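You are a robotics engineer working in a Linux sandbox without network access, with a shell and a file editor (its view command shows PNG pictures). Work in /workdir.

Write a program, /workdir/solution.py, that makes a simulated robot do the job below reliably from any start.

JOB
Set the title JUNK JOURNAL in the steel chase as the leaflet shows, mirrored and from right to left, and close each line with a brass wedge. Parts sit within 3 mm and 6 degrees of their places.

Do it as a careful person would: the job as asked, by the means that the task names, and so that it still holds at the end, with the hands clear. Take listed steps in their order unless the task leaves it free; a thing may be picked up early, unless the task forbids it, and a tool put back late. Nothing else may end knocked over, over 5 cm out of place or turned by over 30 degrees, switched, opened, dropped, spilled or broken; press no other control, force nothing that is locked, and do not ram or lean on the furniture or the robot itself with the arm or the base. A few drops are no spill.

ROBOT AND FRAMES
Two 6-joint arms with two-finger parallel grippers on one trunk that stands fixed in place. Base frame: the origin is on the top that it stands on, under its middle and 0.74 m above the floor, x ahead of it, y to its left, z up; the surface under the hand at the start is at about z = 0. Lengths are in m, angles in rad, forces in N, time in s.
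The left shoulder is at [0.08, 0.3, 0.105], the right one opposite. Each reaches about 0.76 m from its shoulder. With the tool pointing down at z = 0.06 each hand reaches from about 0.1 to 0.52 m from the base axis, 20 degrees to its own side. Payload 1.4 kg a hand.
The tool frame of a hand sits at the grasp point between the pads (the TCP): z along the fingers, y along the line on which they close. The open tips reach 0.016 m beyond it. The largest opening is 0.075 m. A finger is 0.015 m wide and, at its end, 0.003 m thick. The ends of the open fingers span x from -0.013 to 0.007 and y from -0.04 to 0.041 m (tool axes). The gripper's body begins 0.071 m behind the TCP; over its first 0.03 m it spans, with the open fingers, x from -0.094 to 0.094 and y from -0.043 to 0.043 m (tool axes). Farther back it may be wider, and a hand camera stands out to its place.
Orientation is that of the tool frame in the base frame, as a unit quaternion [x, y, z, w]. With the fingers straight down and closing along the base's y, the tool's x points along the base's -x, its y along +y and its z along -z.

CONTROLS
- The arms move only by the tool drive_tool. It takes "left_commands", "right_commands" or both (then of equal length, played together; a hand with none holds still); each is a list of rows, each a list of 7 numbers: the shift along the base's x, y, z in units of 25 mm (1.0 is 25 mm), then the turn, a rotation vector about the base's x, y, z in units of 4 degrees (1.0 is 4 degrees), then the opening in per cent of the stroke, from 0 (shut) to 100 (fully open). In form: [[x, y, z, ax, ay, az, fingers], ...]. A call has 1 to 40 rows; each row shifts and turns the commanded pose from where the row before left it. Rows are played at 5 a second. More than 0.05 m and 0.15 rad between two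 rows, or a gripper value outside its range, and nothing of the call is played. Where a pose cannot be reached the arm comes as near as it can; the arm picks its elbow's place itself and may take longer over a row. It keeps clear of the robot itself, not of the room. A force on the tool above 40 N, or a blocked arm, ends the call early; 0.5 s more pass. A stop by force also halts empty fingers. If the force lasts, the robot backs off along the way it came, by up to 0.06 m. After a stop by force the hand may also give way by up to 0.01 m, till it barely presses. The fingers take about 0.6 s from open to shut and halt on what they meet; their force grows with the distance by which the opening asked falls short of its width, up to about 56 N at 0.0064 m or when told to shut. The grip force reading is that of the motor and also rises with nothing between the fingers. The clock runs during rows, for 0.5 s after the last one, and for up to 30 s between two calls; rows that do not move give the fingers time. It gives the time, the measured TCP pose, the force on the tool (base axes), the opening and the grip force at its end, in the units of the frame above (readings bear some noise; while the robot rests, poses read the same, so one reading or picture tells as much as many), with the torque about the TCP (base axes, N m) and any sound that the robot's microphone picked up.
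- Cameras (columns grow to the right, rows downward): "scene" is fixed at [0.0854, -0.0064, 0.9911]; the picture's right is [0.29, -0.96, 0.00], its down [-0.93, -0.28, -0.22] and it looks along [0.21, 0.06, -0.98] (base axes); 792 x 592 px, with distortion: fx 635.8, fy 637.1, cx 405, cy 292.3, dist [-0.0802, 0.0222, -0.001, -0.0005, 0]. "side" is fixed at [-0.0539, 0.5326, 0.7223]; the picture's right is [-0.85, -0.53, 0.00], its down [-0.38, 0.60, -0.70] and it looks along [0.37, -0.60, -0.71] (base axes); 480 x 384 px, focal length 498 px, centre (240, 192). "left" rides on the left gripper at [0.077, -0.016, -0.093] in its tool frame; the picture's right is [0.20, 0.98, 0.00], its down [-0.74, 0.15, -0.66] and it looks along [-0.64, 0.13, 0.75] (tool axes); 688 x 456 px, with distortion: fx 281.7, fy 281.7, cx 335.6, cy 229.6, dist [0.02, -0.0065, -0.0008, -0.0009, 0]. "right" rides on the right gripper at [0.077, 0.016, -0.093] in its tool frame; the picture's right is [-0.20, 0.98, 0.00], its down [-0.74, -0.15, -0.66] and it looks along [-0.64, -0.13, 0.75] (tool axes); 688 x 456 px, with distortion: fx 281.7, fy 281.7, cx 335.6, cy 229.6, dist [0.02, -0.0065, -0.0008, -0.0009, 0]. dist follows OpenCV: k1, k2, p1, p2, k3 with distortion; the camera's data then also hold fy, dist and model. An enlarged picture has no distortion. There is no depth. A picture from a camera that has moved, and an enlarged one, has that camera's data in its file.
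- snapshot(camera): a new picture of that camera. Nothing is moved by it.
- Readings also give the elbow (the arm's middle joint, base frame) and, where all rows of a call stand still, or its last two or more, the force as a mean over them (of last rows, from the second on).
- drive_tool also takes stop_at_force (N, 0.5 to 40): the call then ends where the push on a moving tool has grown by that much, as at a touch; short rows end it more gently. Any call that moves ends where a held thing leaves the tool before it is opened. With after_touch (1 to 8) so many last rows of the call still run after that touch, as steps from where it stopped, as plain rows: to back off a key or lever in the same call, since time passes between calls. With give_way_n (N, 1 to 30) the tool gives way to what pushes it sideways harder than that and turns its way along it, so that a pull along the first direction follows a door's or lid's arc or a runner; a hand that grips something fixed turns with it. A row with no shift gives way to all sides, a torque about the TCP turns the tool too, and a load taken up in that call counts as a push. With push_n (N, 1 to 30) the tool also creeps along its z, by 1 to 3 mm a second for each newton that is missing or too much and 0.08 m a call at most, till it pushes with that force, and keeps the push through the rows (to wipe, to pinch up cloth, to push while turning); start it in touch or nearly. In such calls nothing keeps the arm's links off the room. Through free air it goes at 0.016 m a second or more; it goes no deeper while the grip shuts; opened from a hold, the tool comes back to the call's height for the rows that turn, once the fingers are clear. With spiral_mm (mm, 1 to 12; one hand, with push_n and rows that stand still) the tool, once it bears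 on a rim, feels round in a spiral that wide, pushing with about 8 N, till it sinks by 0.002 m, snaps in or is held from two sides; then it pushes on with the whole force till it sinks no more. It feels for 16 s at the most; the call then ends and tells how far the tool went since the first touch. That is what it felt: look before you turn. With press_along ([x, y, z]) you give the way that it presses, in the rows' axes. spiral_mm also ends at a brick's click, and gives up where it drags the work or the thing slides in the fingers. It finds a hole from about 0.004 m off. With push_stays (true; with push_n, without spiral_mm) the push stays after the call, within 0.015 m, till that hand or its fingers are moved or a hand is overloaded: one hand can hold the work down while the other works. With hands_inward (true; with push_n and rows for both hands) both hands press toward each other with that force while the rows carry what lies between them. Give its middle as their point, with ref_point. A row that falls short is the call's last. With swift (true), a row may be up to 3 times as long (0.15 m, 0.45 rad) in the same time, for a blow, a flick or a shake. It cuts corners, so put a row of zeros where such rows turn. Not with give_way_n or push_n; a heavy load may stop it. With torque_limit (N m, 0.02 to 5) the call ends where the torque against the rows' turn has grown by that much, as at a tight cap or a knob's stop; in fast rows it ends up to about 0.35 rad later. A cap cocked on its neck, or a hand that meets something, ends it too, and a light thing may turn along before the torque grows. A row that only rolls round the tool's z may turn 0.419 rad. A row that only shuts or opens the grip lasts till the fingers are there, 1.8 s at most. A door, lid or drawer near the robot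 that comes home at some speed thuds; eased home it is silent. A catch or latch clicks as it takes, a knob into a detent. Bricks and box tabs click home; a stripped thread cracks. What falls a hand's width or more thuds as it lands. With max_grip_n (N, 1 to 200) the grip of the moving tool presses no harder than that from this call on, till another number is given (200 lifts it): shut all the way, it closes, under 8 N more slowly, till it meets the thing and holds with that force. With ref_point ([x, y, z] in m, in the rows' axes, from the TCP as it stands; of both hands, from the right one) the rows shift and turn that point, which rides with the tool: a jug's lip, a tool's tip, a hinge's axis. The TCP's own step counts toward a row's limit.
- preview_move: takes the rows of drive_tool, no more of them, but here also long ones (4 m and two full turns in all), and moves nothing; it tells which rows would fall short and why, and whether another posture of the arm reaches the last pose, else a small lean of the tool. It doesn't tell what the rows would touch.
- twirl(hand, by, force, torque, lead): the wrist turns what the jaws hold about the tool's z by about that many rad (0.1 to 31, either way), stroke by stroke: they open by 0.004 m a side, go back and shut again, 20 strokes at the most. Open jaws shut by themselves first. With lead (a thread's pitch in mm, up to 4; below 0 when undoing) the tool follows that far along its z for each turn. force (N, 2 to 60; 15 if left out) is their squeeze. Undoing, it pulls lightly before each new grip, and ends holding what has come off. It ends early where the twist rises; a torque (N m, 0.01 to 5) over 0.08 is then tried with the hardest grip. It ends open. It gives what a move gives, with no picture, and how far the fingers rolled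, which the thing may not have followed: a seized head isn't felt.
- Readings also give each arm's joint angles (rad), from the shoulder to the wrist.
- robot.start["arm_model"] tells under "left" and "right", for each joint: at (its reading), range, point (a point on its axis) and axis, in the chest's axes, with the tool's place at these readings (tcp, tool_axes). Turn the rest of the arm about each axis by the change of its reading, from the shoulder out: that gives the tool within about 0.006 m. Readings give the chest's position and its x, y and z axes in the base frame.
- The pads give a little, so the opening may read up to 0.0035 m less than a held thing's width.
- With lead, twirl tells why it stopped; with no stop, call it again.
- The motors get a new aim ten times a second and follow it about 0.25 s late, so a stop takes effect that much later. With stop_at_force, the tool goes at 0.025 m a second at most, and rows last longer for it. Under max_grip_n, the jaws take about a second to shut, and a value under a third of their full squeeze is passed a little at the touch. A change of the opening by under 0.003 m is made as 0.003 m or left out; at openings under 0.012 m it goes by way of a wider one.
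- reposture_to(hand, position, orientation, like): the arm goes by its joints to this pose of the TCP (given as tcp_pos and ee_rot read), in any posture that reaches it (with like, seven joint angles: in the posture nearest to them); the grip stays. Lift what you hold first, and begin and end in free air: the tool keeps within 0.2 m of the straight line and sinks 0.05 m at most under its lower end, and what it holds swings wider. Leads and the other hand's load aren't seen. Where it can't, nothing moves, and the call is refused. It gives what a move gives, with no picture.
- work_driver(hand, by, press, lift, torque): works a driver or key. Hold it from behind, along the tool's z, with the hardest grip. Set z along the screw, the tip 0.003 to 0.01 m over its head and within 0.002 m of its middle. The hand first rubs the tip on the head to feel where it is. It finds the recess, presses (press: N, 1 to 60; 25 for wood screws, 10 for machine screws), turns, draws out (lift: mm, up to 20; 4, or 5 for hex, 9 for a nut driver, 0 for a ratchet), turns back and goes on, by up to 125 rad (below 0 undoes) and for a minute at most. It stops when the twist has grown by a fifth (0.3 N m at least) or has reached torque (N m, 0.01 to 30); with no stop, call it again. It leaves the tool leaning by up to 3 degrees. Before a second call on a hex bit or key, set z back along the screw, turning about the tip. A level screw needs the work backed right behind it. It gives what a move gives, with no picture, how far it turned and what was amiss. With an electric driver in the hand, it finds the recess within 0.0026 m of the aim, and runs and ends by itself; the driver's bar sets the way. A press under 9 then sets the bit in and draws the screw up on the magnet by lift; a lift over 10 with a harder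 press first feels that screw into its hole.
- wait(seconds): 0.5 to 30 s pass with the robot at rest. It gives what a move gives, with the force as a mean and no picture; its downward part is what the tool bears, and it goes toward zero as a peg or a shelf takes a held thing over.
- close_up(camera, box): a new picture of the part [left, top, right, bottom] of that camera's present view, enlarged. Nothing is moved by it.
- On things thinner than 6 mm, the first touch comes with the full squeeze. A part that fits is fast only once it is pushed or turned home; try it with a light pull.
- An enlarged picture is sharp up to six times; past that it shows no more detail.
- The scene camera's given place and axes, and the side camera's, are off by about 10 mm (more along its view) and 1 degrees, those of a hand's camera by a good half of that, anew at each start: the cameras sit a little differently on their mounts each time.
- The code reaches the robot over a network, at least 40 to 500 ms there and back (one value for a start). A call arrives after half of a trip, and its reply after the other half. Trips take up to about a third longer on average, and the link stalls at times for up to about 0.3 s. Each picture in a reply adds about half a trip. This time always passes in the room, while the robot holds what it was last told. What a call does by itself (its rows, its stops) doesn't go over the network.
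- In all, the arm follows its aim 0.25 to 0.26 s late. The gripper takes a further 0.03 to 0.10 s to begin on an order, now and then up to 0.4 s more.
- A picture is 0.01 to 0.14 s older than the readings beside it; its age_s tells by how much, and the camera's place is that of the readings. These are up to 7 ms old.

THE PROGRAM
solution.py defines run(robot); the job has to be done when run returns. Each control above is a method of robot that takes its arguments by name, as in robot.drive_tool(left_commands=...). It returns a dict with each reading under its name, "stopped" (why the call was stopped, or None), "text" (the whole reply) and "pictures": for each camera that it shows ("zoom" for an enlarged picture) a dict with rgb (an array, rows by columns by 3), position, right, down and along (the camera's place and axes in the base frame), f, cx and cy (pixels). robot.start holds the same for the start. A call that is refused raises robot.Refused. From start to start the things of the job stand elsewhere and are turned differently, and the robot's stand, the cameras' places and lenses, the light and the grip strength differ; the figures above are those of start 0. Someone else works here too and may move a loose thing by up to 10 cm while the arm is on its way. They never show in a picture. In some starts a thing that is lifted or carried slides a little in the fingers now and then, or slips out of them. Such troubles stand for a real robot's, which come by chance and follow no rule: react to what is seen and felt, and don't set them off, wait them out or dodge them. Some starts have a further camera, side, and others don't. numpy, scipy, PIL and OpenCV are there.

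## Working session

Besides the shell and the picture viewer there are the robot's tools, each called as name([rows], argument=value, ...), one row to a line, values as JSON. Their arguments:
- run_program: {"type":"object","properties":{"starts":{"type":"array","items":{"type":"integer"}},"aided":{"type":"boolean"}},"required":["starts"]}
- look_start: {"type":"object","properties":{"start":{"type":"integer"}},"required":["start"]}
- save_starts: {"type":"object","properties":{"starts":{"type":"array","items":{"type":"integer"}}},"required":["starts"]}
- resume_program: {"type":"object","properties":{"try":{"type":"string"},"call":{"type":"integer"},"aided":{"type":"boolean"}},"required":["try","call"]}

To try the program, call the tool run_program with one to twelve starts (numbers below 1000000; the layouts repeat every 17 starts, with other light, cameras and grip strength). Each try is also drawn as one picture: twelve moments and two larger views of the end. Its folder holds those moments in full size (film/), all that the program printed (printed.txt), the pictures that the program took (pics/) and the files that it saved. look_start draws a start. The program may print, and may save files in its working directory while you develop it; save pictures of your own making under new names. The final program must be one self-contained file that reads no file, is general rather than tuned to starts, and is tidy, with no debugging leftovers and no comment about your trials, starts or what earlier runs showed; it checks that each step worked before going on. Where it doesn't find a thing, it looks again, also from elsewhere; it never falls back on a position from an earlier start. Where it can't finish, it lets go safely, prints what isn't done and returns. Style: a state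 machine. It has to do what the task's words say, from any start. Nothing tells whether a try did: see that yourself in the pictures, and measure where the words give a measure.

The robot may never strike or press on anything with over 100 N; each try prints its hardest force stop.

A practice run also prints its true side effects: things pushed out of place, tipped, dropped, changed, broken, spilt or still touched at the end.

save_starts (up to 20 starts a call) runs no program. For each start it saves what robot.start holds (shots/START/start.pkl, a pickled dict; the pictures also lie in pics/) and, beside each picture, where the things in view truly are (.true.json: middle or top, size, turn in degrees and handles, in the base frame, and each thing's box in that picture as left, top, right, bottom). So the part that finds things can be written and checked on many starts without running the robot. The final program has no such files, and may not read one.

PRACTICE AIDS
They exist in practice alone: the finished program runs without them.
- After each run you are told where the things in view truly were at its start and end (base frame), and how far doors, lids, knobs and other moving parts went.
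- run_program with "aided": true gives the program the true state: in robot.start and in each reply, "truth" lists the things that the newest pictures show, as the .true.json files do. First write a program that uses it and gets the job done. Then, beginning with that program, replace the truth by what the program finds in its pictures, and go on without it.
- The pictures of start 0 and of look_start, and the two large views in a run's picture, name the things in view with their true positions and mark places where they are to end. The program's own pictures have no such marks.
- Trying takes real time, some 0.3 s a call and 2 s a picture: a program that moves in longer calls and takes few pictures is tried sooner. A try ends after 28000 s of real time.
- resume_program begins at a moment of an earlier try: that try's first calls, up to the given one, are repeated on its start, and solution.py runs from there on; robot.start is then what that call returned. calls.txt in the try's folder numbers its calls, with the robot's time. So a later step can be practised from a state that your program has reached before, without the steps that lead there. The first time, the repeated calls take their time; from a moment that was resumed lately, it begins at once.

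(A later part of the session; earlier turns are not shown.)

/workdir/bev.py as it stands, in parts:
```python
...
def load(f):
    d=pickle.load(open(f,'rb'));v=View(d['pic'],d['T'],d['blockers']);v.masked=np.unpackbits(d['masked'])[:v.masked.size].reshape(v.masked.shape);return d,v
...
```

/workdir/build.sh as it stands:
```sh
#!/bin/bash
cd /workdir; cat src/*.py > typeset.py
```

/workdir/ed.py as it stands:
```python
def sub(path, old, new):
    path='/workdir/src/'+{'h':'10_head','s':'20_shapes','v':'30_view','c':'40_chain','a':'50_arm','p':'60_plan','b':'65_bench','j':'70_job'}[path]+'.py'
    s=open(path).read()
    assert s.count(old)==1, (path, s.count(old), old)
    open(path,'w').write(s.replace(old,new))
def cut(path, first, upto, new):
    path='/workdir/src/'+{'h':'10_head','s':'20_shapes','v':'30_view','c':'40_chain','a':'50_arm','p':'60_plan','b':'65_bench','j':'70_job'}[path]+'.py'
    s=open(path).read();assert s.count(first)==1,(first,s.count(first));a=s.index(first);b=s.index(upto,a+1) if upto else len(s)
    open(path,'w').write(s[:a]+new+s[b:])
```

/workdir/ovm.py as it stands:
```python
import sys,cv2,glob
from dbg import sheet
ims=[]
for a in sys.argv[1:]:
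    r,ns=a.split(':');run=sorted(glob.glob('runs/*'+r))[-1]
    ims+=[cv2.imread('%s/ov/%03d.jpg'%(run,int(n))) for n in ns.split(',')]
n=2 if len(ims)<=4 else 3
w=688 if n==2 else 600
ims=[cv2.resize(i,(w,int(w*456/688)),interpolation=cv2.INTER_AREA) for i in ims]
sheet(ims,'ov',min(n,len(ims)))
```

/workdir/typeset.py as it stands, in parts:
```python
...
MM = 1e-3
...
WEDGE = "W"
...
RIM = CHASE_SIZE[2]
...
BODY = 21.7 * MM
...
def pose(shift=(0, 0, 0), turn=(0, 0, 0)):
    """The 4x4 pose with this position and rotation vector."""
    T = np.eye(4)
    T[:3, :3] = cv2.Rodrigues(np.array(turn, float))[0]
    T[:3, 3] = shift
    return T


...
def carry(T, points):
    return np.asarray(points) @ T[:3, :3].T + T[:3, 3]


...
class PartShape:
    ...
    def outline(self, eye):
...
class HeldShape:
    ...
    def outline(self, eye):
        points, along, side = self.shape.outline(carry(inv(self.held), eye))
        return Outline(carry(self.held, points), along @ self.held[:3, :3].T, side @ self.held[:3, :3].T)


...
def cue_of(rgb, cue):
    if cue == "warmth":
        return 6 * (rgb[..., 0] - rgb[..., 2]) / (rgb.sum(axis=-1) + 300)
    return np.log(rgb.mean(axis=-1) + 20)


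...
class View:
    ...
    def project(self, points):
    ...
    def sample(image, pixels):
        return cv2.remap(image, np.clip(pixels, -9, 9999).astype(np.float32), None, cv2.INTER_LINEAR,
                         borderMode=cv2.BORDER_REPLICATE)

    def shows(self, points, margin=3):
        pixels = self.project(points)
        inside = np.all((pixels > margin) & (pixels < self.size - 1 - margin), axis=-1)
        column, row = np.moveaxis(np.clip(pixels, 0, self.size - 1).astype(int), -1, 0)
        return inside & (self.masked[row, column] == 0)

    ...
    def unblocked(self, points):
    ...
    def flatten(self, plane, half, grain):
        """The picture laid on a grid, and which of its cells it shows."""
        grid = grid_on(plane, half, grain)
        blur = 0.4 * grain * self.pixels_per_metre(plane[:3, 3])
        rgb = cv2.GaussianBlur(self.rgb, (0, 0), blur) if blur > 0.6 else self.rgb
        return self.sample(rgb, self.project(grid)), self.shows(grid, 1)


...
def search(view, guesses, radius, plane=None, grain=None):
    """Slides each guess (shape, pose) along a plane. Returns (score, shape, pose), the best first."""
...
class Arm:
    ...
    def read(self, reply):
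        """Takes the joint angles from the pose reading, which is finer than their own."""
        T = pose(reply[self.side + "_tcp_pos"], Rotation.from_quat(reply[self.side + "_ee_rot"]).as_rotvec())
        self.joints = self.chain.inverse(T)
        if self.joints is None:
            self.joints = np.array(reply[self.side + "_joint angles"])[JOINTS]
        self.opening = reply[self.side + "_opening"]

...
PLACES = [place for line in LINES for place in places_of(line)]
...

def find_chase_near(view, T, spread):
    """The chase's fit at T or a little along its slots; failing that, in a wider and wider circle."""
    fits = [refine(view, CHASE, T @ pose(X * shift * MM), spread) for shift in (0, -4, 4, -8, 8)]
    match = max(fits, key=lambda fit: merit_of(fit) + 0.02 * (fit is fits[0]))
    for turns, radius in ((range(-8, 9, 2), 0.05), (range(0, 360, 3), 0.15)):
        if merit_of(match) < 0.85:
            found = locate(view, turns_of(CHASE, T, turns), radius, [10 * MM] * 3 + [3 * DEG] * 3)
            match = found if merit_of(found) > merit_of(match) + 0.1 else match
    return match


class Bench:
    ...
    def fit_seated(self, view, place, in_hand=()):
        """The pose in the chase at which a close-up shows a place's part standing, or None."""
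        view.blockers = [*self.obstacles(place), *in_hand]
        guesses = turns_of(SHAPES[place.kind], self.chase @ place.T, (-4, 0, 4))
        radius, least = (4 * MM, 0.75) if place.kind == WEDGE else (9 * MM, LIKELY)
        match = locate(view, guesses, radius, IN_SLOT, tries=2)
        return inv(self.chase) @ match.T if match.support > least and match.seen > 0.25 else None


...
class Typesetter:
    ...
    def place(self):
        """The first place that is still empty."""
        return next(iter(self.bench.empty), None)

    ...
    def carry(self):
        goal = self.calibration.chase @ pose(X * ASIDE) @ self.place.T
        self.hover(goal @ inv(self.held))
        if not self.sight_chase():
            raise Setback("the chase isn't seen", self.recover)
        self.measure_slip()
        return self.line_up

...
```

```bash
cd /workdir; cat > brass.py <<'EOF'
import sys,glob,re,numpy as np,pickle
import typeset as ts
from typeset import *
from bev import load
rows=[]
for run in sorted(glob.glob('runs/03[1-5]_start*')):
    try: L=open(run+'/log.txt').read().split('\n')
    except: continue
    state=None;pl=None
    for l in L:
        m=re.search(r'== (\w+) (\w+)',l)
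        if m: state,pl=m.group(1),m.group(2)
        m=re.search(r'pic (\d+) (inspect|release)',l)
        if not m: continue
        n=int(m.group(1))
        d=pickle.load(open('%s/ov/%03d.pkl'%(run,n),'rb'))
        Ws=[x for x in d['matches'] if x[0]=='W'];Cs=[x for x in d['matches'] if x[0]=='C']
        if not Ws or not Cs: continue
        d,v=load('%s/ov/%03d.pkl'%(run,n))
        C=max(Cs,key=lambda m:m[2])[1]
        for idx in (4,12):
            P=ts.PLACES[idx]
            ws=[x for x in Ws if norm((x[1]-C@P.T)[:3,3])<0.012]
            if not ws: continue
            _,T,s=max(ws,key=lambda m:m[2])
            p=99 if pl=='None' else int(pl)
            true= p>idx or (state=='release' and p==idx)
            if run.endswith('035_start182') and idx==4: true=False
            pts=carry(T,np.array([[x*MM,y*MM,BODY] for x in (-4,0,4) for y in (-9,-4.5,0,4.5,9)]))
            ok=v.shows(pts)
            if ok.sum()<3: continue
            rgb=v.sample(v.rgb,v.project(pts)[None])[0][ok]
            st=carry(C,np.array([[x*MM,0,RIM] for x in range(-90,91,10)]));ok2=v.shows(st)&v.unblocked(st)
            srgb=v.sample(v.rgb,v.project(st)[None])[0][ok2] if ok2.any() else np.full((1,3),128.)
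            rows.append((run[5:],n,idx,true,s,np.median(cue_of(rgb,'warmth')),np.median(cue_of(srgb,'warmth')),np.median(rgb,0),np.median(srgb,0)))
pickle.dump(rows,open('brass.pkl','wb'))
EOF
python brass.py; python - <<'EOF'
import pickle,numpy as np
rows=pickle.load(open('/workdir/brass.pkl','rb'))
np.set_printoptions(precision=2,suppress=True)
for t in (True,False):
    r=[x for x in rows if x[3]==t]
    w=np.array([x[5] for x in r]);s=np.array([x[4] for x in r]);st=np.array([x[6] for x in r])
    print(t,len(r),'warm',np.percentile(w,[0,1,5,25,50,75,95,100]),'rel',np.percentile(w-st,[0,1,5,25,50,75,95,100]),'support',np.percentile(s,[0,5,25,50,75,95,100]))
    for x in sorted(r,key=lambda x:x[5],reverse=not t)[:14]: print('  ',x[:4],'%.2f %.2f %.2f'%x[4:7],x[7].round(),x[8].round())
EOF
```

```text
True 790 warm [-0.1  -0.    0.21  0.89  1.09  1.17  1.25  1.31] rel [-0.12 -0.01  0.2   0.89  1.04  1.13  1.18  1.32] support [0.55 0.7  0.81 0.89 0.94 1.   1.  ]
   ('032_start152', 329, 4, True) 0.68 -0.10 0.02 [216. 225. 232.] [197. 197. 194.]
   ('034_start177', 239, 4, True) 1.00 -0.08 -0.04 [240. 249. 254.] [179. 181. 184.]
   ('034_start177', 104, 4, True) 0.95 -0.08 -0.05 [240. 250. 254.] [183. 186. 190.]
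   ('033_start170', 186, 12, True) 1.00 -0.04 -0.06 [241. 245. 247.] [82. 84. 87.]
   ('034_start177', 273, 12, True) 0.78 -0.03 -0.05 [249. 254. 254.] [218. 222. 227.]
   ('034_start177', 185, 4, True) 0.96 -0.02 -0.05 [251. 255. 255.] [194. 197. 201.]
   ('034_start182', 167, 4, True) 1.00 -0.01 -0.06 [253. 254. 254.] [211. 216. 221.]
   ('034_start182', 163, 4, True) 1.00 -0.01 -0.06 [253. 254. 254.] [212. 217. 222.]
   ('033_start173', 173, 4, True) 0.72 -0.00 0.07 [254. 254. 254.] [226. 221. 215.]
   ('032_start160', 347, 4, True) 0.96 -0.00 0.01 [254. 255. 255.] [214. 212. 212.]
   ('032_start160', 322, 4, True) 0.93 -0.00 0.01 [254. 254. 254.] [220. 219. 219.]
   ('033_start164', 140, 12, True) 0.55 -0.00 -0.09 [254. 254. 254.] [228. 230. 246.]
   ('032_start160', 408, 4, True) 0.93 0.00 0.01 [254. 255. 254.] [215. 216. 216.]
   ('034_start177', 279, 4, True) 0.97 0.00 -0.04 [254. 254. 254.] [194. 197. 199.]
False 191 warm [-0.09 -0.08 -0.04 -0.01  0.06  0.72  1.18  1.28] rel [-0.15 -0.06 -0.04  0.01  0.03  0.75  1.15  1.22] support [0.21 0.27 0.43 0.58 0.73 0.97 1.  ]
   ('031_start135', 169, 4, False) 0.57 1.28 0.11 [211. 161.  55.] [235. 233. 217.]
   ('034_start178', 334, 4, False) 0.80 1.28 0.15 [167. 115.  35.] [117. 110. 101.]
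   ('031_start135', 165, 4, False) 0.53 1.25 0.15 [193. 145.  50.] [128. 125. 112.]
   ('031_start155', 141, 4, False) 0.88 1.24 0.05 [209. 154.  59.] [207. 199. 198.]
   ('031_start155', 147, 4, False) 0.91 1.24 0.08 [154. 105.  31.] [174. 166. 163.]
   ('034_start178', 332, 4, False) 0.46 1.22 0.12 [226. 173.  70.] [149. 142. 134.]
   ('035_start189', 59, 4, False) 0.90 1.22 0.07 [193. 149.  52.] [191. 191. 181.]
   ('031_start155', 145, 4, False) 0.80 1.21 0.05 [178. 130.  46.] [126. 121. 119.]
   ('032_start160', 310, 4, False) 0.91 1.21 0.02 [193. 146.  54.] [198. 198. 196.]
   ('032_start160', 314, 4, False) 0.89 1.18 0.03 [162. 119.  40.] [164. 162. 161.]
   ('034_start177', 94, 4, False) 0.89 1.17 -0.05 [224. 178.  73.] [224. 227. 231.]
   ('035_start189', 63, 4, False) 0.77 1.17 0.10 [148. 109.  33.] [128. 126. 116.]
   ('035_start189', 65, 4, False) 0.79 1.17 0.09 [130.  91.  23.] [152. 151. 140.]
   ('032_start133', 292, 12, False) 0.82 1.17 0.02 [225. 180.  74.] [149. 149. 146.]
```

```bash
cd /workdir; python - <<'EOF'
import pickle,numpy as np
from collections import defaultdict
rows=pickle.load(open('/workdir/brass.pkl','rb'))
np.set_printoptions(precision=2,suppress=True)
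f=[x for x in rows if not x[3]]
print([ '%.2f'%x[5] for x in sorted(f,key=lambda x:x[5]) if 0.05<x[5]<0.9])
print('bright of cold false',np.percentile([x[7].mean() for x in f if x[5]<0.3],[50,90,99,100]))
print('bright of cold true',np.percentile([x[7].mean() for x in rows if x[3] and x[5]<0.4],[0,10,50,90]),sum(x[3] and x[5]<0.4 for x in rows))
# tours
g=defaultdict(list)
for x in rows:
    if x[3]:
        k=(x[0],x[2]);
        if g[k] and x[1]-g[k][-1][-1][1]<=2: g[k][-1].append(x)
        else: g[k].append([x])
from collections import Counter
c=Counter();c2=Counter();c3=Counter()
for k,ts in g.items():
    for t in ts:
        if len(t)>=3:
            c[sum(x[4]>.75 for x in t)]+=1;c2[sum(x[4]>.75 and x[5]>.4 for x in t)]+=1;c3[sum(x[4]>.75 and (x[5]>.4 or x[7].mean()>190) for x in t)]+=1
print(sorted(c.items()),sorted(c2.items()),sorted(c3.items()))
EOF
```

```text
['0.05', '0.05', '0.05', '0.06', '0.06', '0.06', '0.06', '0.06', '0.06', '0.06', '0.06', '0.06', '0.06', '0.06', '0.07', '0.07', '0.08', '0.08', '0.08', '0.08', '0.08', '0.08', '0.08', '0.08', '0.09', '0.09', '0.10', '0.11', '0.11', '0.11', '0.12', '0.12', '0.12', '0.13', '0.13', '0.13', '0.14', '0.15', '0.15', '0.15', '0.15', '0.15', '0.17', '0.18', '0.18', '0.25', '0.25', '0.29', '0.51', '0.55', '0.57', '0.58', '0.59', '0.68', '0.76', '0.81', '0.83', '0.85', '0.88']
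bright of cold false [ 58.34 152.47 243.37 251.42]
bright of cold true [  8.85 200.02 234.16 254.03] 73
[(np.int64(1), 3), (np.int64(2), 14), (np.int64(3), 39), (np.int64(4), 119), (np.int64(5), 6)] [(np.int64(0), 3), (np.int64(1), 7), (np.int64(2), 19), (np.int64(3), 51), (np.int64(4), 99), (np.int64(5), 2)] [(np.int64(0), 1), (np.int64(1), 2), (np.int64(2), 16), (np.int64(3), 37), (np.int64(4), 119), (np.int64(5), 6)]
```

```bash
cd /workdir; python - <<'EOF'
import pickle,numpy as np
from collections import defaultdict
rows=pickle.load(open('/workdir/brass.pkl','rb'))
np.set_printoptions(precision=2,suppress=True)
g=defaultdict(list)
for x in rows:
    if x[3]:
        k=(x[0],x[2]);
        if g[k] and x[1]-g[k][-1][-1][1]<=2: g[k][-1].append(x)
        else: g[k].append([x])
for k,ts in g.items():
    for t in ts:
        if len(t)>=3 and sum(x[4]>.75 and x[5]>.4 for x in t)<=1:
            print(k);[print('   ',x[1],'%.2f %.2f'%x[4:6],x[7].round(),x[8].round()) for x in t]
print([ (x[0],x[1],x[2],'%.2f'%x[4],x[7].round(),x[8].round()) for x in rows if not x[3] and x[5]<0.4 and x[4]>.72])
EOF
```

```text
('032_start160', 12)
    400 0.99 0.34 [20. 11.  1.] [85. 82. 78.]
    402 0.75 0.24 [255. 255. 214.] [211. 209. 208.]
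    404 0.67 1.23 [227. 175.  69.] [113. 110. 107.]
('033_start164', 12)
    138 0.77 0.07 [254. 255. 242.] [254. 254. 255.]
    140 0.55 -0.00 [254. 254. 254.] [228. 230. 246.]
    142 0.72 0.55 [254. 254. 165.] [169. 169. 177.]
('033_start165', 4)
    308 0.79 0.13 [219. 221. 199.] [203. 200. 192.]
    310 0.74 1.02 [87. 56. 10.] [115. 112. 104.]
    312 0.86 1.20 [199. 154.  57.] [127. 124. 115.]
    314 0.87 0.12 [220. 222. 200.] [154. 149. 141.]
('033_start165', 4)
    429 1.00 0.06 [225. 228. 215.] [205. 202. 194.]
    431 0.70 1.05 [91. 59. 11.] [121. 117. 109.]
    433 0.70 1.16 [183. 142.  52.] [116. 112. 105.]
    435 0.85 0.12 [217. 219. 197.] [151. 147. 139.]
('033_start166', 4)
    102 0.95 0.36 [255. 255. 195.] [213. 218. 219.]
    104 0.70 1.12 [139. 102.  32.] [82. 82. 76.]
    106 0.86 1.16 [208. 163.  66.] [104. 105. 103.]
    108 0.72 1.16 [193. 151.  57.] [155. 158. 157.]
('033_start166', 4)
    169 0.95 0.31 [249. 248. 197.] [206. 210. 211.]
    171 0.73 1.10 [136. 100.  31.] [76. 76. 71.]
    173 0.92 1.14 [195. 153.  61.] [101. 102. 100.]
    175 0.75 1.11 [178. 139.  53.] [134. 137. 136.]
('033_start170', 4)
    166 1.00 0.24 [252. 255. 213.] [194. 202. 212.]
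    168 0.64 1.05 [184. 148.  61.] [87. 90. 92.]
    170 0.87 0.84 [253. 232. 126.] [131. 135. 141.]
    172 0.73 1.03 [149. 118.  44.] [125. 132. 138.]
('033_start170', 4)
    184 0.89 0.19 [254. 255. 221.] [199. 208. 217.]
    186 0.66 1.05 [177. 141.  57.] [82. 84. 87.]
    188 0.88 0.87 [254. 227. 123.] [126. 132. 139.]
    190 0.74 1.03 [148. 116.  44.] [113. 119. 124.]
('034_start174', 12)
    563 0.75 0.64 [45. 28.  5.] [100. 102.  99.]
    565 0.83 0.42 [255. 254. 185.] [181. 191. 195.]
    567 0.65 1.09 [152. 119.  41.] [120. 125. 128.]
('034_start177', 12)
    271 0.78 0.25 [16.  9.  2.] [79. 78. 76.]
    273 0.78 -0.03 [249. 254. 254.] [218. 222. 227.]
    275 0.81 1.12 [230. 188.  81.] [106. 105. 104.]
[('031_start156', 187, 4, '0.75', array([248., 246., 206.], dtype=float32), array([170., 167., 170.], dtype=float32)), ('032_start152', 438, 12, '0.72', array([63., 56., 52.], dtype=float32), array([252., 251., 243.], dtype=float32)), ('032_start159', 387, 12, '0.78', array([17., 17., 17.], dtype=float32), array([146., 146., 147.], dtype=float32)), ('032_start160', 316, 4, '0.81', array([237., 242., 245.], dtype=float32), array([187., 186., 186.], dtype=float32)), ('032_start161', 240, 12, '0.76', array([58., 58., 55.], dtype=float32), array([180., 186., 183.], dtype=float32)), ('034_start174', 377, 12, '0.75', array([172., 179., 180.], dtype=float32), array([131., 136., 128.], dtype=float32)), ('034_start177', 100, 4, '0.93', array([246., 254., 254.], dtype=float32), array([187., 191., 194.], dtype=float32)), ('034_start179', 286, 12, '0.73', array([8., 8., 7.], dtype=float32), array([181., 185., 179.], dtype=float32)), ('034_start180', 108, 4, '0.97', array([56., 58., 59.], dtype=float32), array([236., 242., 246.], dtype=float32)), ('035_start182', 124, 4, '1.00',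 array([51., 51., 52.], dtype=float32), array([222., 226., 230.], dtype=float32)), ('035_start182', 159, 4, '0.78', array([56., 56., 57.], dtype=float32), array([149., 152., 156.], dtype=float32)), ('035_start182', 165, 4, '1.00', array([64., 65., 66.], dtype=float32), array([226., 232., 236.], dtype=float32)), ('035_start182', 196, 4, '1.00', array([54., 55., 55.], dtype=float32), array([232., 238., 242.], dtype=float32)), ('035_start182', 202, 4, '0.76', array([62., 62., 64.], dtype=float32), array([161., 166., 169.], dtype=float32)), ('035_start182', 245, 4, '1.00', array([54., 54., 55.], dtype=float32), array([209., 214., 219.], dtype=float32)), ('035_start182', 251, 4, '0.78', array([58., 58., 59.], dtype=float32), array([150., 153., 156.], dtype=float32)), ('035_start182', 343, 4, '0.92', array([48., 47., 49.], dtype=float32), array([203., 207., 212.], dtype=float32)), ('035_start182', 349, 4, '0.73', array([63., 64., 65.], dtype=float32), array([164., 168., 173.], dtype=float32)), ('035_start182', 447, 4, '1.00', array([44., 43., 45.], dtype=float32), array([214., 220., 224.], dtype=float32)), ('035_start182', 473, 4, '0.97', array([57., 57., 58.], dtype=float32), array([210., 214., 219.], dtype=float32)), ('035_start182', 549, 4, '0.79', array([56., 56., 58.], dtype=float32), array([149., 151., 155.], dtype=float32)), ('035_start182', 555, 4, '1.00', array([58., 59., 60.], dtype=float32), array([220., 225., 230.], dtype=float32)), ('035_start182', 623, 4, '1.00', array([61., 62., 63.], dtype=float32), array([233., 238., 243.], dtype=float32)), ('035_start184', 269, 4, '0.73', array([80., 76., 68.], dtype=float32), array([186., 183., 172.], dtype=float32)), ('035_start185', 474, 12, '0.73', array([9., 8., 8.], dtype=float32), array([172., 173., 175.], dtype=float32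)), ('035_start187', 276, 4, '0.73', array([81., 76., 77.], dtype=float32), array([152., 148., 150.], dtype=float32)), ('035_start188', 414, 12, '0.77', array([59., 54., 53.], dtype=float32), array([214., 208., 209.], dtype=float32)), ('035_start188', 465, 12, '0.97', array([56., 52., 51.], dtype=float32), array([205., 201., 201.], dtype=float32))]
```

```bash
cd /workdir; cp -r src src_035; python - <<'EOF'
from ed import *
sub('b','''def find_chase_near(''','''def is_brass(view, T):
    """Whether the top of a wedge at T is yellow or dazzles. The end of an empty slot has the same outline."""
    red, _, blue = np.median(view.flatten(T @ pose(Z * BODY), 4, MM)[0], axis=(0, 1))
    return blue < 0.7 * red or red > 190


def find_chase_near(''')
sub('b','''        return inv(self.chase) @ match.T if match.support > least and match.seen > 0.25 else None''',
'''        if match.support > least and match.seen > 0.25 and (place.kind != WEDGE or is_brass(view, match.T)):
            return inv(self.chase) @ match.T
        return None''')
EOF
./build.sh; python lint.py; awk 'length>110' typeset.py; wc -l typeset.py
cat > brass2.py <<'EOF'
import pickle,numpy as np,glob
from collections import Counter
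import typeset as ts
from typeset import *
from bev import load
rows=pickle.load(open('brass.pkl','rb'));c=Counter()
for x in rows:
    if x[4]<=.75: continue
    run=glob.glob('runs/'+x[0])[0];d,v=load('%s/ov/%03d.pkl'%(run,x[1]))
    C=max([m for m in d['matches'] if m[0]=='C'],key=lambda m:m[2])[1]
    T=max([m for m in d['matches'] if m[0]=='W' and norm((m[1]-C@PLACES[x[2]].T)[:3,3])<.012],key=lambda m:m[2])[1]
    b=bool(is_brass(v,T));c[x[3],b]+=1
    if x[3]!=b: print(x[:4],b,'%.2f'%x[4],x[7].round())
print(c)
EOF
python brass2.py
```

```text
unused arg outline eye
undefined set()
1963 typeset.py
('031_start155', 141, 4, False) True 0.88 [209. 154.  59.]
('031_start155', 143, 4, False) True 0.95 [107.  67.  15.]
('031_start155', 145, 4, False) True 0.80 [178. 130.  46.]
('031_start155', 147, 4, False) True 0.91 [154. 105.  31.]
('031_start156', 187, 4, False) True 0.75 [248. 246. 206.]
('031_start156', 189, 4, False) True 0.93 [112.  77.  22.]
('031_start156', 191, 4, False) True 0.84 [109.  73.  20.]
('031_start156', 193, 4, False) True 0.94 [157. 114.  39.]
('032_start133', 292, 12, False) True 0.82 [225. 180.  74.]
('032_start133', 298, 12, False) True 0.81 [254. 212.  91.]
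('032_start160', 310, 4, False) True 0.91 [193. 146.  54.]
('032_start160', 312, 4, False) True 0.94 [83. 52. 11.]
('032_start160', 314, 4, False) True 0.89 [162. 119.  40.]
('032_start160', 316, 4, False) True 0.81 [237. 242. 245.]
('034_start177', 94, 4, False) True 0.89 [224. 178.  73.]
('034_start177', 96, 4, False) True 0.97 [89. 58. 13.]
('034_start177', 98, 4, False) True 0.91 [169. 130.  47.]
('034_start177', 100, 4, False) True 0.93 [246. 254. 254.]
('034_start178', 334, 4, False) True 0.80 [167. 115.  35.]
('034_start178', 336, 4, False) True 0.81 [254. 251. 171.]
('035_start185', 360, 12, False) True 0.96 [70. 50. 26.]
('035_start185', 478, 12, False) True 1.00 [65. 46. 23.]
('035_start189', 59, 4, False) True 0.90 [193. 149.  52.]
('035_start189', 61, 4, False) True 0.86 [99. 65. 14.]
('035_start189', 63, 4, False) True 0.77 [148. 109.  33.]
('035_start189', 65, 4, False) True 0.79 [130.  91.  23.]
Counter({(True, True): 701, (False, True): 26, (False, False): 18})
```

```bash
cd /workdir; grep -n -B12 -A25 "out of reach" runs/035_start175/log.txt | cut -c1-200 | head -80; cat src/50_arm.py
```

```text
62- 125.6 == choose 0 right cpu 22 call 68
63- 125.6 PLAN J right cost 0.0 final from [262.4  35.9   0.    0.    0.  -44.3] hold [  -0.5    0.   -26.2   -0.    -0.  -180. ] open 41
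64- 125.6 == approach 0 right cpu 22 call 70
65- 131.7    pic 41 approach J 0.92/1.00 call 73
66- 131.7 part [255.6  29.7   2.6   0.2   0.9 -45.7] hold err [ -1.9  -8.  -47.2   0.5   1.1  -2.2] TRUE  j  [0.256, 0.036, 0.012] yaw -44.0 tilt 0
67- 131.7 == grasp 0 right cpu 23 call 73
68- 135.5    move err [-0.3 -0.2 -0.9 -0.3  0.4 -0.1] F [ 0.5  2.3 -0.2]
69- 140.8    settle err [-0.4  1.3  0.2  0.1  0.1 -0.2] F [-0.1 -1.   0.4]
70- 140.8    pic 42 grasp J 0.91/1.00 call 76
71- 140.8 part [254.8  31.5   2.   -0.    0.2 -45.7] hold err [ 0.9 -0.2 -0.4  0.1 -0.6 -0.2] TRUE  j  [0.256, 0.036, 0.012] yaw -44.0 tilt 0
72- 143.6    grip 24.3 force 59.2
73- 146.2    move err [ 0.1 -1.  -2.2 -0.4  0.2 -0.1] F [ 0.4 -0.2 -0.9]
74: 146.2 PRINT carry: out of reach
75- 146.2 == recover 0 right cpu 24 call 79
76- 148.1    grip 24.3 force 59.3
77- 148.1 == carry 0 right cpu 24 call 80
78- 155.3    settle err [ 0.1 -0.1 -1.4 -0.1 -0.1  0.3] F [-1.5 -1.7  0. ]
79- 155.3    pic 43 carry C 0.99/0.70 call 84
80- 155.3 chase True [365.2 -10.8  -0.8  -0.1   0.1 -90.2] ekf [365.8  -9.9 -90.2] off [-26.2   4.9  10.9  43.2  11.1 -20.2]
81- 155.3 held [-0.9  0.1  0.4 -0.   0.5  0. ] kept 0.72/0.58 best 0.72  open 24.3 TRUE  j  [0.397, -0.033, 0.061] yaw -88.0 tilt 1
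82- 155.3    pic 44 carry hJ 0.72/0.58 call 85
83- 155.3 == line_up 0 right cpu 24 call 85
84- 163.6    settle err [ 0.1  0.6  1.1  0.2  0.2 -0.1] F [0.9 0.1 0.2]
85- 163.6 held [-0.9  0.1  0.4 -0.   0.5  0. ] kept 0.70/0.58 TRUE  j  [0.399, -0.035, 0.031] yaw -88.0 tilt 1
86- 163.6    pic 45 line_up C 0.94/0.38 hJ 0.70/0.58 call 87
87- 163.6 seating [35.4 30.4 19.5  0.7  0.1 -0.2] aim [34.8 29.9 19.5]
88- 163.6 == lower 0 right cpu 24 call 87
89- 169.8    settle err [-0.1  0.6 -0.2 -0.1 -0.3 -0.1] F [ 0.5 -0.7  0.8]
90- 169.8 held [-0.9  0.1  0.4 -0.   0.5  0. ] kept 0.59/0.40 TRUE  j  [0.399, -0.039, 0.019] yaw -88.0 tilt 0
91- 169.8    pic 46 lower C 0.96/0.32 hJ 0.59/0.40 call 89
92- 169.8 seating [39.6 29.7  7.1  0.2  0.2  0.2] aim [40.8 29.9  7. ]
93- 169.8 == release 0 right cpu 24 call 89
94- 172.6    grip 33.3 force 0.0
95- 174.9    move err [-1.3 -0.5 -1.8 -0.2  0.1 -0.1] F [ 0.   0.8 -2.7]
96- 174.9    seat J [ 1.4 -0.3  0.3] 0.79/0.84
97- 174.9    pic 47 release C 0.94/0.61 J 0.79/0.84 call 92
98- 174.9 == choose 1 right cpu 24 call 92
99- 177.9    move err [-0.2 -0.4  0.1 -0.  -0.   0. ] F [-0.2 -0.3 -0.5]

# ---------------------------------------------------------------- driving and calibrating the arms

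SIDES = ("left", "right")
DEAD_BAND = np.array([5, 12, 11, 5, 7, 5]) * 1e-3
TREMOR_SIGNS = np.array([1, 1, -1, 1, 1, 1])
TRAVEL_HEIGHT = 58 * MM


class Interrupted(Exception):
    """A move ended before its last row."""


class Calibration:
    """A Kalman filter for each arm's joint offsets and camera mount, and for the chase's place."""
    CHASE = slice(24, 27)

    def __init__(self):
        arm = [0.015] * 3 + [0.035] * 3 + [0.3 * MM] * 3 + [0.008] * 3
        self.state = np.zeros(27)
        self.covariance = np.diag(np.square(arm + arm + [0.0] * 3))

    def offsets(self, side):
        return self.state[12 * SIDES.index(side):][:6]

    def mount(self, side):
        return nudge(self.state[12 * SIDES.index(side):][6:12])

    @property
    def chase(self):
        x, y, yaw = self.state[self.CHASE]
        return pose([x, y, 0], Z * yaw)

    def put_chase(self, T, doubt):
        self.state[self.CHASE] = T[0, 3], T[1, 3], yaw_of(T)
        self.covariance[self.CHASE] = self.covariance[:, self.CHASE] = 0
        self.covariance[self.CHASE, self.CHASE] = np.diag(np.square([doubt, doubt, 2 * doubt]))

    def update(self, residual, noise):
        """Moves the state so that residual() shrinks, unless it is too far off to be believed."""
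        prior = self.state.copy()
        for _ in range(2):
            here, error, columns = self.state, residual(), []
            for step in np.eye(len(prior)) * 1e-6:
                self.state = here + step
                columns.append((residual() - error) / 1e-6)
            jacobian = np.array(columns).T
            spread = jacobian @ self.covariance @ jacobian.T + np.diag(np.square(noise))
            surprise = jacobian @ (here - prior) - error
            gain = self.covariance @ jacobian.T @ inv(spread)
            self.state = prior + gain @ surprise
        if surprise @ inv(spread) @ surprise > 50:
            self.state = prior
            return False
        self.covariance -= gain @ spread @ gain.T
        self.covariance += np.diag(np.square(([5e-4] * 6 + [0] * 6) * 2 + [0.2 * MM, 0.2 * MM, 5e-4]))
        return True


class Arm:
    """One arm. All poses are true tool poses as far as the calibration knows them."""

    def __init__(self, robot, side, calibration):
        self.robot, self.side, self.calibration = robot, side, calibration
        self.chain = Chain(robot.start["arm_model"][side], np.array(robot.start["chest position"]))
        self.read(robot.start)
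        self.command = self.joints
        self.grip = self.opening
        self.eye = Camera(robot, side)
        self.bracket = inv(self.chain.forward(self.joints)) @ self.eye.T
        self.knows_fingers = self.is_calibrated = False

    def read(self, reply):
        """Takes the joint angles from the pose reading, which is finer than their own."""
        T = pose(reply[self.side + "_tcp_pos"], Rotation.from_quat(reply[self.side + "_ee_rot"]).as_rotvec())
        self.joints = self.chain.inverse(T)
        if self.joints is None:
            self.joints = np.array(reply[self.side + "_joint angles"])[JOINTS]
        self.opening = reply[self.side + "_opening"]

    @property
    def tool(self):
        return self.chain.forward(self.joints + self.calibration.offsets(self.side))

    @property
    def camera(self):
        return self.tool @ self.calibration.mount(self.side) @ self.bracket

    def solve(self, T):
        """The joint readings at which the tool has the pose T; None if it is out of reach."""
        joints = self.chain.inverse(T)
        if joints is None:
            return None
        joints = joints - self.calibration.offsets(self.side)
        return joints if self.chain.slack(joints) > 0.02 else None

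    def rows_for(self, path):
        """The rows that lead from the present command through joint waypoints."""
        poses = [self.chain.forward(joints) for joints in [self.command, *path]]
        return [np.r_[(b[:3, 3] - a[:3, 3]) / 0.025, six_of(b @ inv(a))[3:] / (4 * DEG),
                      np.clip(100 * self.grip / FULL_OPENING, 0, 100)].tolist()
                for a, b in zip(poses, poses[1:])]

    def play(self, path, **options):
        """Sends joint waypoints as rows: one row for each, or more where they lie far apart."""
        path = self.join([self.command, *path], 30 * MM)
        rows = self.rows_for(path)
        for first in range(0, len(rows), 40):
            reply = self.robot.drive_tool(**{self.side + "_commands": rows[first:first + 40]}, **options)
            self.read(reply)
            if reply["stopped"] or "out of reach" in reply["text"]:
                self.command = self.joints
                raise Interrupted(reply["stopped"] or "the arm fell short")
        self.command = path[-1]

    def may_follow(self, path):
        """Whether the controller, which keeps the arm off the robot's body, would follow joint waypoints."""
        rows = self.rows_for(path[::-(len(path) // 40 + 1)][::-1])
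        return "fall short" not in self.robot.preview_move(**{self.side + "_commands": rows})["text"]

    def may_visit(self, *poses):
        """Whether the tool can go to these poses in turn, with some room to move at each."""
        stops = [self.solve(T) for T in poses]
        if any(joints is None for joints in stops):
            return False
        stops = [joints + margin for joints in stops for margin in (-0.03, 0.03)]
        return self.may_follow([*np.linspace(self.command, stops[0], 25)[1:], *stops[1:]])

    def ramp(self, start, end, stride):
        a, b = self.chain.forward(start), self.chain.forward(end)
        step = six_of(inv(a) @ b)
        length = max(norm(step[:3]), 0.22 * norm(step[3:]), 0.25 * np.abs(end - start).max())
        return np.linspace(start, end, int(length / stride) + 2)[1:]

    def join(self, stops, stride):
        return [joints for a, b in zip(stops, stops[1:]) for joints in self.ramp(a, b, stride)]

    def reach(self, T):
        joints = self.solve(T)
        if joints is None:
            raise Interrupted("out of reach")
        return joints

    def move(self, T, stride=10 * MM, **options):
        """A short move. Each joint is led by its dead band, so that the tool keeps to the line."""
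        start, end = self.joints, self.reach(T)
        lead = 0.8 * DEAD_BAND * np.clip((end - start) / 2e-3, -1, 1)
        self.play([start + lead, *(self.ramp(start, end, stride) + lead)], **options)

    def settle(self, *poses, is_free=True):
        """Glides through near poses and rests at the last. A dying tremor frees the joints from friction."""
        stops = [self.joints, *map(self.reach, poses)]
        path = self.join(stops, 2.5 * MM) + stops[-1:] * 12
        left = np.arange(len(path))[::-1]
        tremor = np.outer(np.minimum(0.6 + 0.125 * left, 2.1) * (-1) ** left, DEAD_BAND * TREMOR_SIGNS)
        self.play([*(path + tremor), stops[-1]])
        if is_free and (self.tool - poses[-1])[2, 3] < 4.5 * MM:
            drift = np.clip((self.joints - self.command) / DEAD_BAND, -1.2, 1.2)
            self.command = self.command + (drift - 0.65 * np.clip(drift, -0.4, 0.4)) * DEAD_BAND

    def trim(self):
        """Comes to rest in free air, and so learns where the arm is in fact being sent."""
        self.settle(self.tool, is_free=False)
        self.command = self.joints

    def set_grip(self, opening, **options):
        self.grip = opening
        self.play([self.command] * 4, **options)

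    def look(self, point=None, half=32 * MM, blockers=()):
        """A picture from the hand's camera: the whole of it, or a close-up of a point."""
        self.eye.T = self.camera
        view = self.eye.look(point, half, blockers)
        tip = np.r_[PAD, FINGER_BACK[:2], PAD[1:2] + Y * 3 * MM]
        root = np.r_[PAD[2:], FINGER_BACK[1:], FINGER_ROOT]
        for body in [*both_fingers(tip, self.opening), *both_fingers(root, self.opening), HAND_BODY[:4]]:
            view.mask(carry(self.tool, body))
        return view

    def find_fingers(self):
        """Corrects the camera's place on the hand by where it sees the open fingers."""
        self.eye.T = self.bracket
        view = self.eye.look()
        guesses = [(FINGERS, pose(unit(view.eye) * k * MM)) for k in range(-24, 25, 2)]
        across = pose(-view.eye) @ view.T
        match = locate(view, guesses, 20 * MM, [7 * MM] * 3 + [0.012] * 3, plane=across)
        if match.support > 0.65:
            self.bracket = inv(match.T) @ self.bracket
        return match.support > 0.65

    def learn_from_chase(self, T):
        """Takes in that the camera sees the chase at T."""
        seen = inv(self.camera) @ T

        def residual():
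            return six_of(inv(self.tool) @ self.calibration.chase @ inv(self.camera @ seen) @ self.tool)

        return self.calibration.update(residual, [1.2 * MM] * 3 + [0.4 * DEG] * 3)

    def learn_from_table(self, T):
        """Takes in that the camera sees a part at T which stands upright on the table."""
        seen = inv(self.camera) @ T
        self.calibration.update(lambda: (self.camera @ seen)[2, [0, 1, 3]], [DEG, DEG, 1.5 * MM])
```

```bash
cd /workdir; python ovm.py 035_start185:360,478,474,476; grep -nE "seat W|INSPECTED|PRINT|DROP" runs/035_start185/log.txt | cut -c1-160 | tail -40
```

```text
942:1473.1 DROP ontop L [410.  21.  54.]
945:1476.8 PRINT carry: test drop
956:1498.2    seat W [-0.4  0.1 -1.2] 0.94/1.00
971:1505.3    seat W [ 0.1 -1.5 -0.5] 0.99/0.66
986:1512.8    seat W [-1.  -0.6 -0.4] 0.90/0.62
1001:1519.9    seat W [-0.2 -0.2 -0.6] 0.88/0.65
1010:1519.9 INSPECTED J[ 0.6 -0.8 -0.3] U[ 0.9 -0.8  0.1] N[ 1.  -0.6 -0. ] K[ 1.1 -0.4 -0.1] W[-0.3 -0.4 -0.5] J[ 0.8 -0.3 -0.5] O[ 1.2 -0.3  0. ] U[ 1.2 -0.1 
1141:1744.6 DROP mid W [364. -12.  54.]
1144:1748.3 PRINT carry: test drop
1155:1757.3    seat W [-0.2 -1.2 -0.4] 0.92/0.73
1163:1757.3    seat W None 0.27/0.63
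1171:1764.5    seat W [-1.  -0.6 -0.4] 0.91/0.62
1179:1764.5    seat W None 0.96/0.24
1187:1771.9    seat W [ 0.  -1.6 -0.8] 0.98/0.66
1195:1771.9    seat W None 0.25/0.42
1203:1778.7    seat W [-0.6  0.  -0.7] 1.00/0.91
1211:1778.7    seat W None 0.67/0.64
1213:1778.7 INSPECTED J[ 0.6 -0.7 -0.2] U[ 0.7 -0.3 -0.1] N[ 0.9 -0.6 -0. ] K[ 1.  -0.4 -0.1] W[-0.4 -0.9 -0.6] J[ 0.8 -0.3 -0.7] O[ 1.2 -0.3  0.1] U[ 1.2 -0.  
1392:2130.7    seat W [-0.5  0.  -0.5] 0.95/1.00
1400:2130.7    seat W None 0.73/0.64
1408:2137.5    seat W [ 0.  -1.6 -0.6] 0.99/0.66
1416:2137.5    seat W None 0.27/0.41
1424:2145.0    seat W [-1.  -0.6 -0.4] 0.91/0.72
1432:2145.0    seat W None 1.00/0.23
1440:2152.3    seat W [-0.2 -0.2 -0.3] 0.88/0.59
1448:2152.3    seat W None 0.40/0.63
1450:2152.3 INSPECTED J[ 0.6 -0.7 -0.3] U[ 0.8 -0.6 -0. ] N[ 1.  -0.6 -0.1] K[ 1.1 -0.4 -0.1] W[-0.4 -0.4 -0.5] J[ 0.8 -0.3 -0.5] O[ 1.1 -0.2 -0.1] U[ 1.2 -0.1 
1540:2373.6 PRINT lower: the part doesn't enter the slot
1564:2400.9 PRINT lower: the part doesn't enter the slot
1603:2437.9    seat W None 0.61/0.78
1614:2448.5    seat W [-0.1 -1.2 -0.2] 0.91/0.70
1622:2448.5    seat W [ 0.9 -0.8  0.2] 0.93/0.63
1630:2455.4    seat W [-1.  -0.6 -0.4] 0.86/0.72
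1638:2455.4    seat W None 0.96/0.24
1646:2462.7    seat W [-0.  -1.6 -0.8] 1.00/0.66
1654:2462.7    seat W [ 1.1 -1.   0. ] 0.90/0.42
1662:2469.5    seat W [-0.5 -0.2 -0.7] 0.98/1.00
1670:2469.5    seat W [ 0.6 -0.1  0.8] 0.76/0.70
1672:2469.5 INSPECTED J[ 0.6 -0.7 -0.3] U[ 0.7 -0.6 -0.3] N[ 0.9 -0.6 -0.1] K[ 1.1 -0.4 -0.1] W[-0.3 -0.9 -0.5] J[ 0.7 -0.3 -0.1] O[ 1.1 -0.2  0.5] U[ 1.2 -0.1 
1675:2478.5 PRINT Both lines are set and wedged.
```

View /workdir/pics/ov.png

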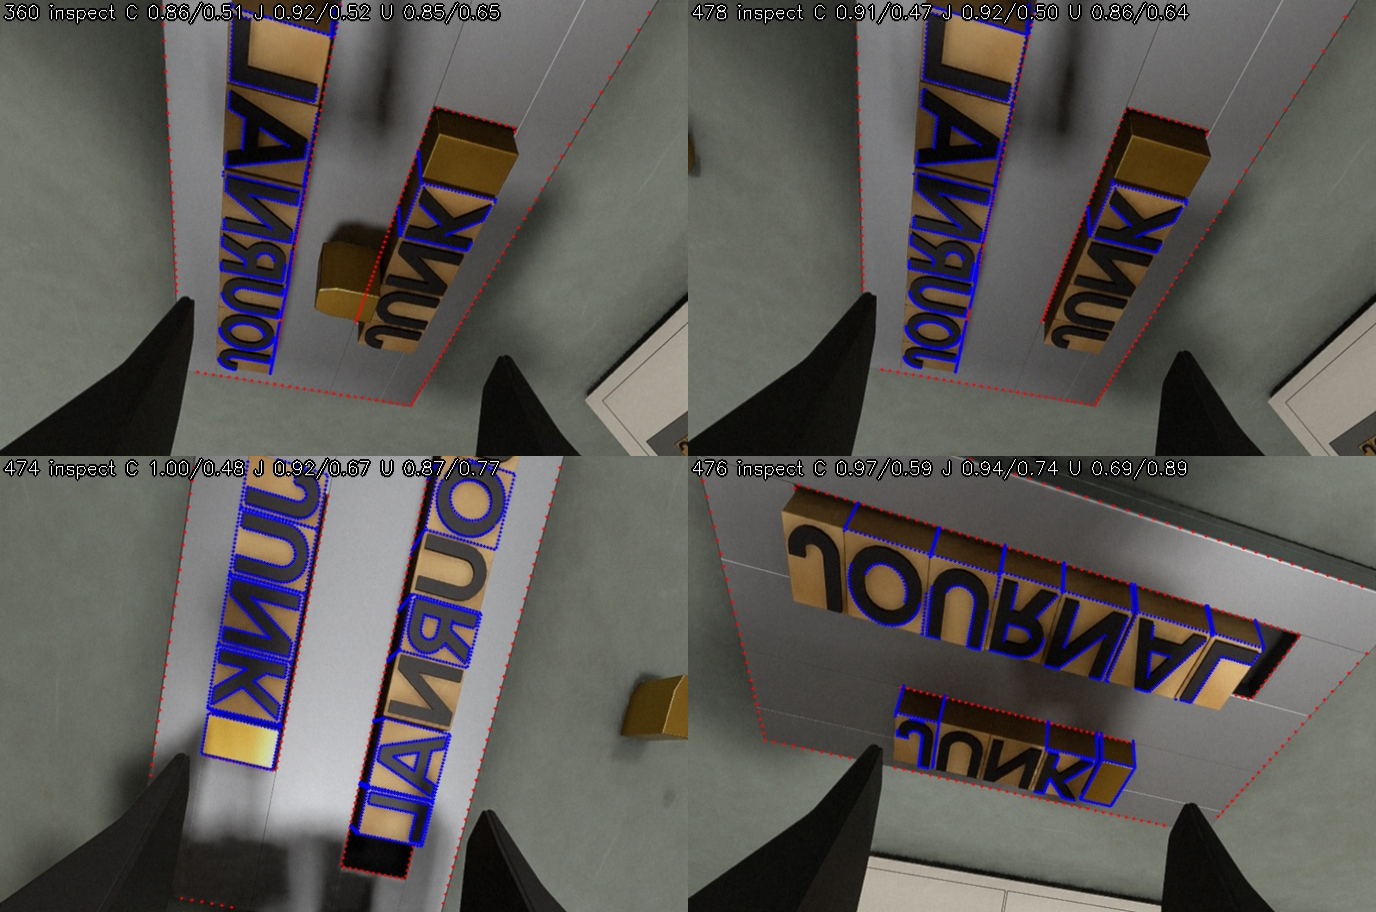

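```bash
cd /workdir; python - <<'EOF'
from ed import *
sub('b','''    red, _, blue = np.median(view.flatten(T @ pose(Z * BODY), 4, MM)[0], axis=(0, 1))
    return blue < 0.7 * red or red > 190
''','''    rgb, shown = view.flatten(T @ pose(Z * BODY), 4, MM)
    red, _, blue = np.moveaxis(rgb, -1, 0)
    return np.mean(shown & ((blue < 0.7 * red) | (red > 190))) > 0.5
''')
EOF
./build.sh; python lint.py; awk 'length>110' typeset.py; python brass2.py | grep -vE "^\('03(1_start15[56]|2_start1(33|60)|4_start17[78]|5_start189)'.*False\) True"; cat hook.py; cat solution.py
```

```text
unused arg outline eye
undefined set()
('031_start156', 295, 12, True) False 0.85 [243. 241. 201.]
('032_start156', 425, 12, True) False 0.81 [255. 254. 224.]
('032_start158', 434, 12, True) False 0.79 [249. 243. 213.]
('033_start168', 168, 12, True) False 1.00 [203. 152.  57.]
('033_start170', 186, 12, True) False 1.00 [241. 245. 247.]
('035_start185', 532, 12, True) False 0.96 [140. 106.  38.]
('035_start187', 529, 12, True) False 0.85 [241. 232. 224.]
Counter({(True, True): 694, (False, True): 24, (False, False): 20, (True, False): 7})
"""dev only: lets parts fall on purpose to practise recovery"""
import wrap, typeset as ts, numpy as np, random
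from typeset import PLACES, MM, X, raised, inv, pose, Interrupted
def make(seed,n=4):
    def hook():
        rnd=random.Random(seed);J=ts.Typesetter
        todo={k:rnd.choice(['mid','mid','over','ontop','ontop']) for k in rnd.sample(range(13),n)}
        if not any(k in todo for k in (4,12)): todo[rnd.choice((4,12))]=rnd.choice(['mid','over'])
        wrap.log('TODO',todo)
        def drop(j,how):
            wrap.log('DROP',how,j.plan.part.kind,np.round((j.arm.tool@j.held)[:3,3]*1e3));print('test drop',how,j.plan.part.kind)
            j.arm.set_grip(40*MM);j.arm.set_grip(0);raise Interrupted('test drop')
        carry0,line0,lower0=J.carry,J.line_up,J.lower
        def carry(j):
            k=PLACES.index(j.place);how=todo.get(k)
            if how=='lift':
                del todo[k];j.travel(j.arm,raised(j.planner.above(j.arm.tool),.01));drop(j,how)
            if how=='mid':
                del todo[k];a=j.planner.above(j.arm.tool);b=j.planner.above(j.calibration.chase@j.place.T@inv(j.held))
                q=j.arm.reach(a)+(j.arm.reach(b)-j.arm.reach(a))*rnd.uniform(.3,.85)
                j.travel(j.arm,j.planner.above(j.arm.chain.forward(q)@pose(turn=X*rnd.uniform(-.3,.3))));drop(j,how)
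            if how=='ontop':
                del todo[k]
                if j.bench.seated:
                    p=rnd.choice(list(j.bench.seated));T=j.calibration.chase@p.T@pose([rnd.uniform(-.01,.01),rnd.uniform(-.006,.006),0])@inv(j.held)
                    try: j.travel(j.arm,j.planner.above(T))
                    except Interrupted: return carry0(j)
                    drop(j,how)
            return carry0(j)
        def line_up(j):
            k=PLACES.index(j.place)
            if todo.get(k)=='over': del todo[k];drop(j,'over')
            return line0(j)
        def lower(j):
            k=PLACES.index(j.place)
            if todo.get(k)=='low': del todo[k];drop(j,'low')
            return lower0(j)
        J.carry,J.line_up,J.lower=carry,line_up,lower
    return hook
import sys; sys.path.insert(0,'/workdir')
import wrap, hook
def run(robot): wrap.run(robot,hook.make(int(abs(robot.start['left_tcp_pos'][0]*1e4+robot.start['right_tcp_pos'][1]*1e6)),3))
```

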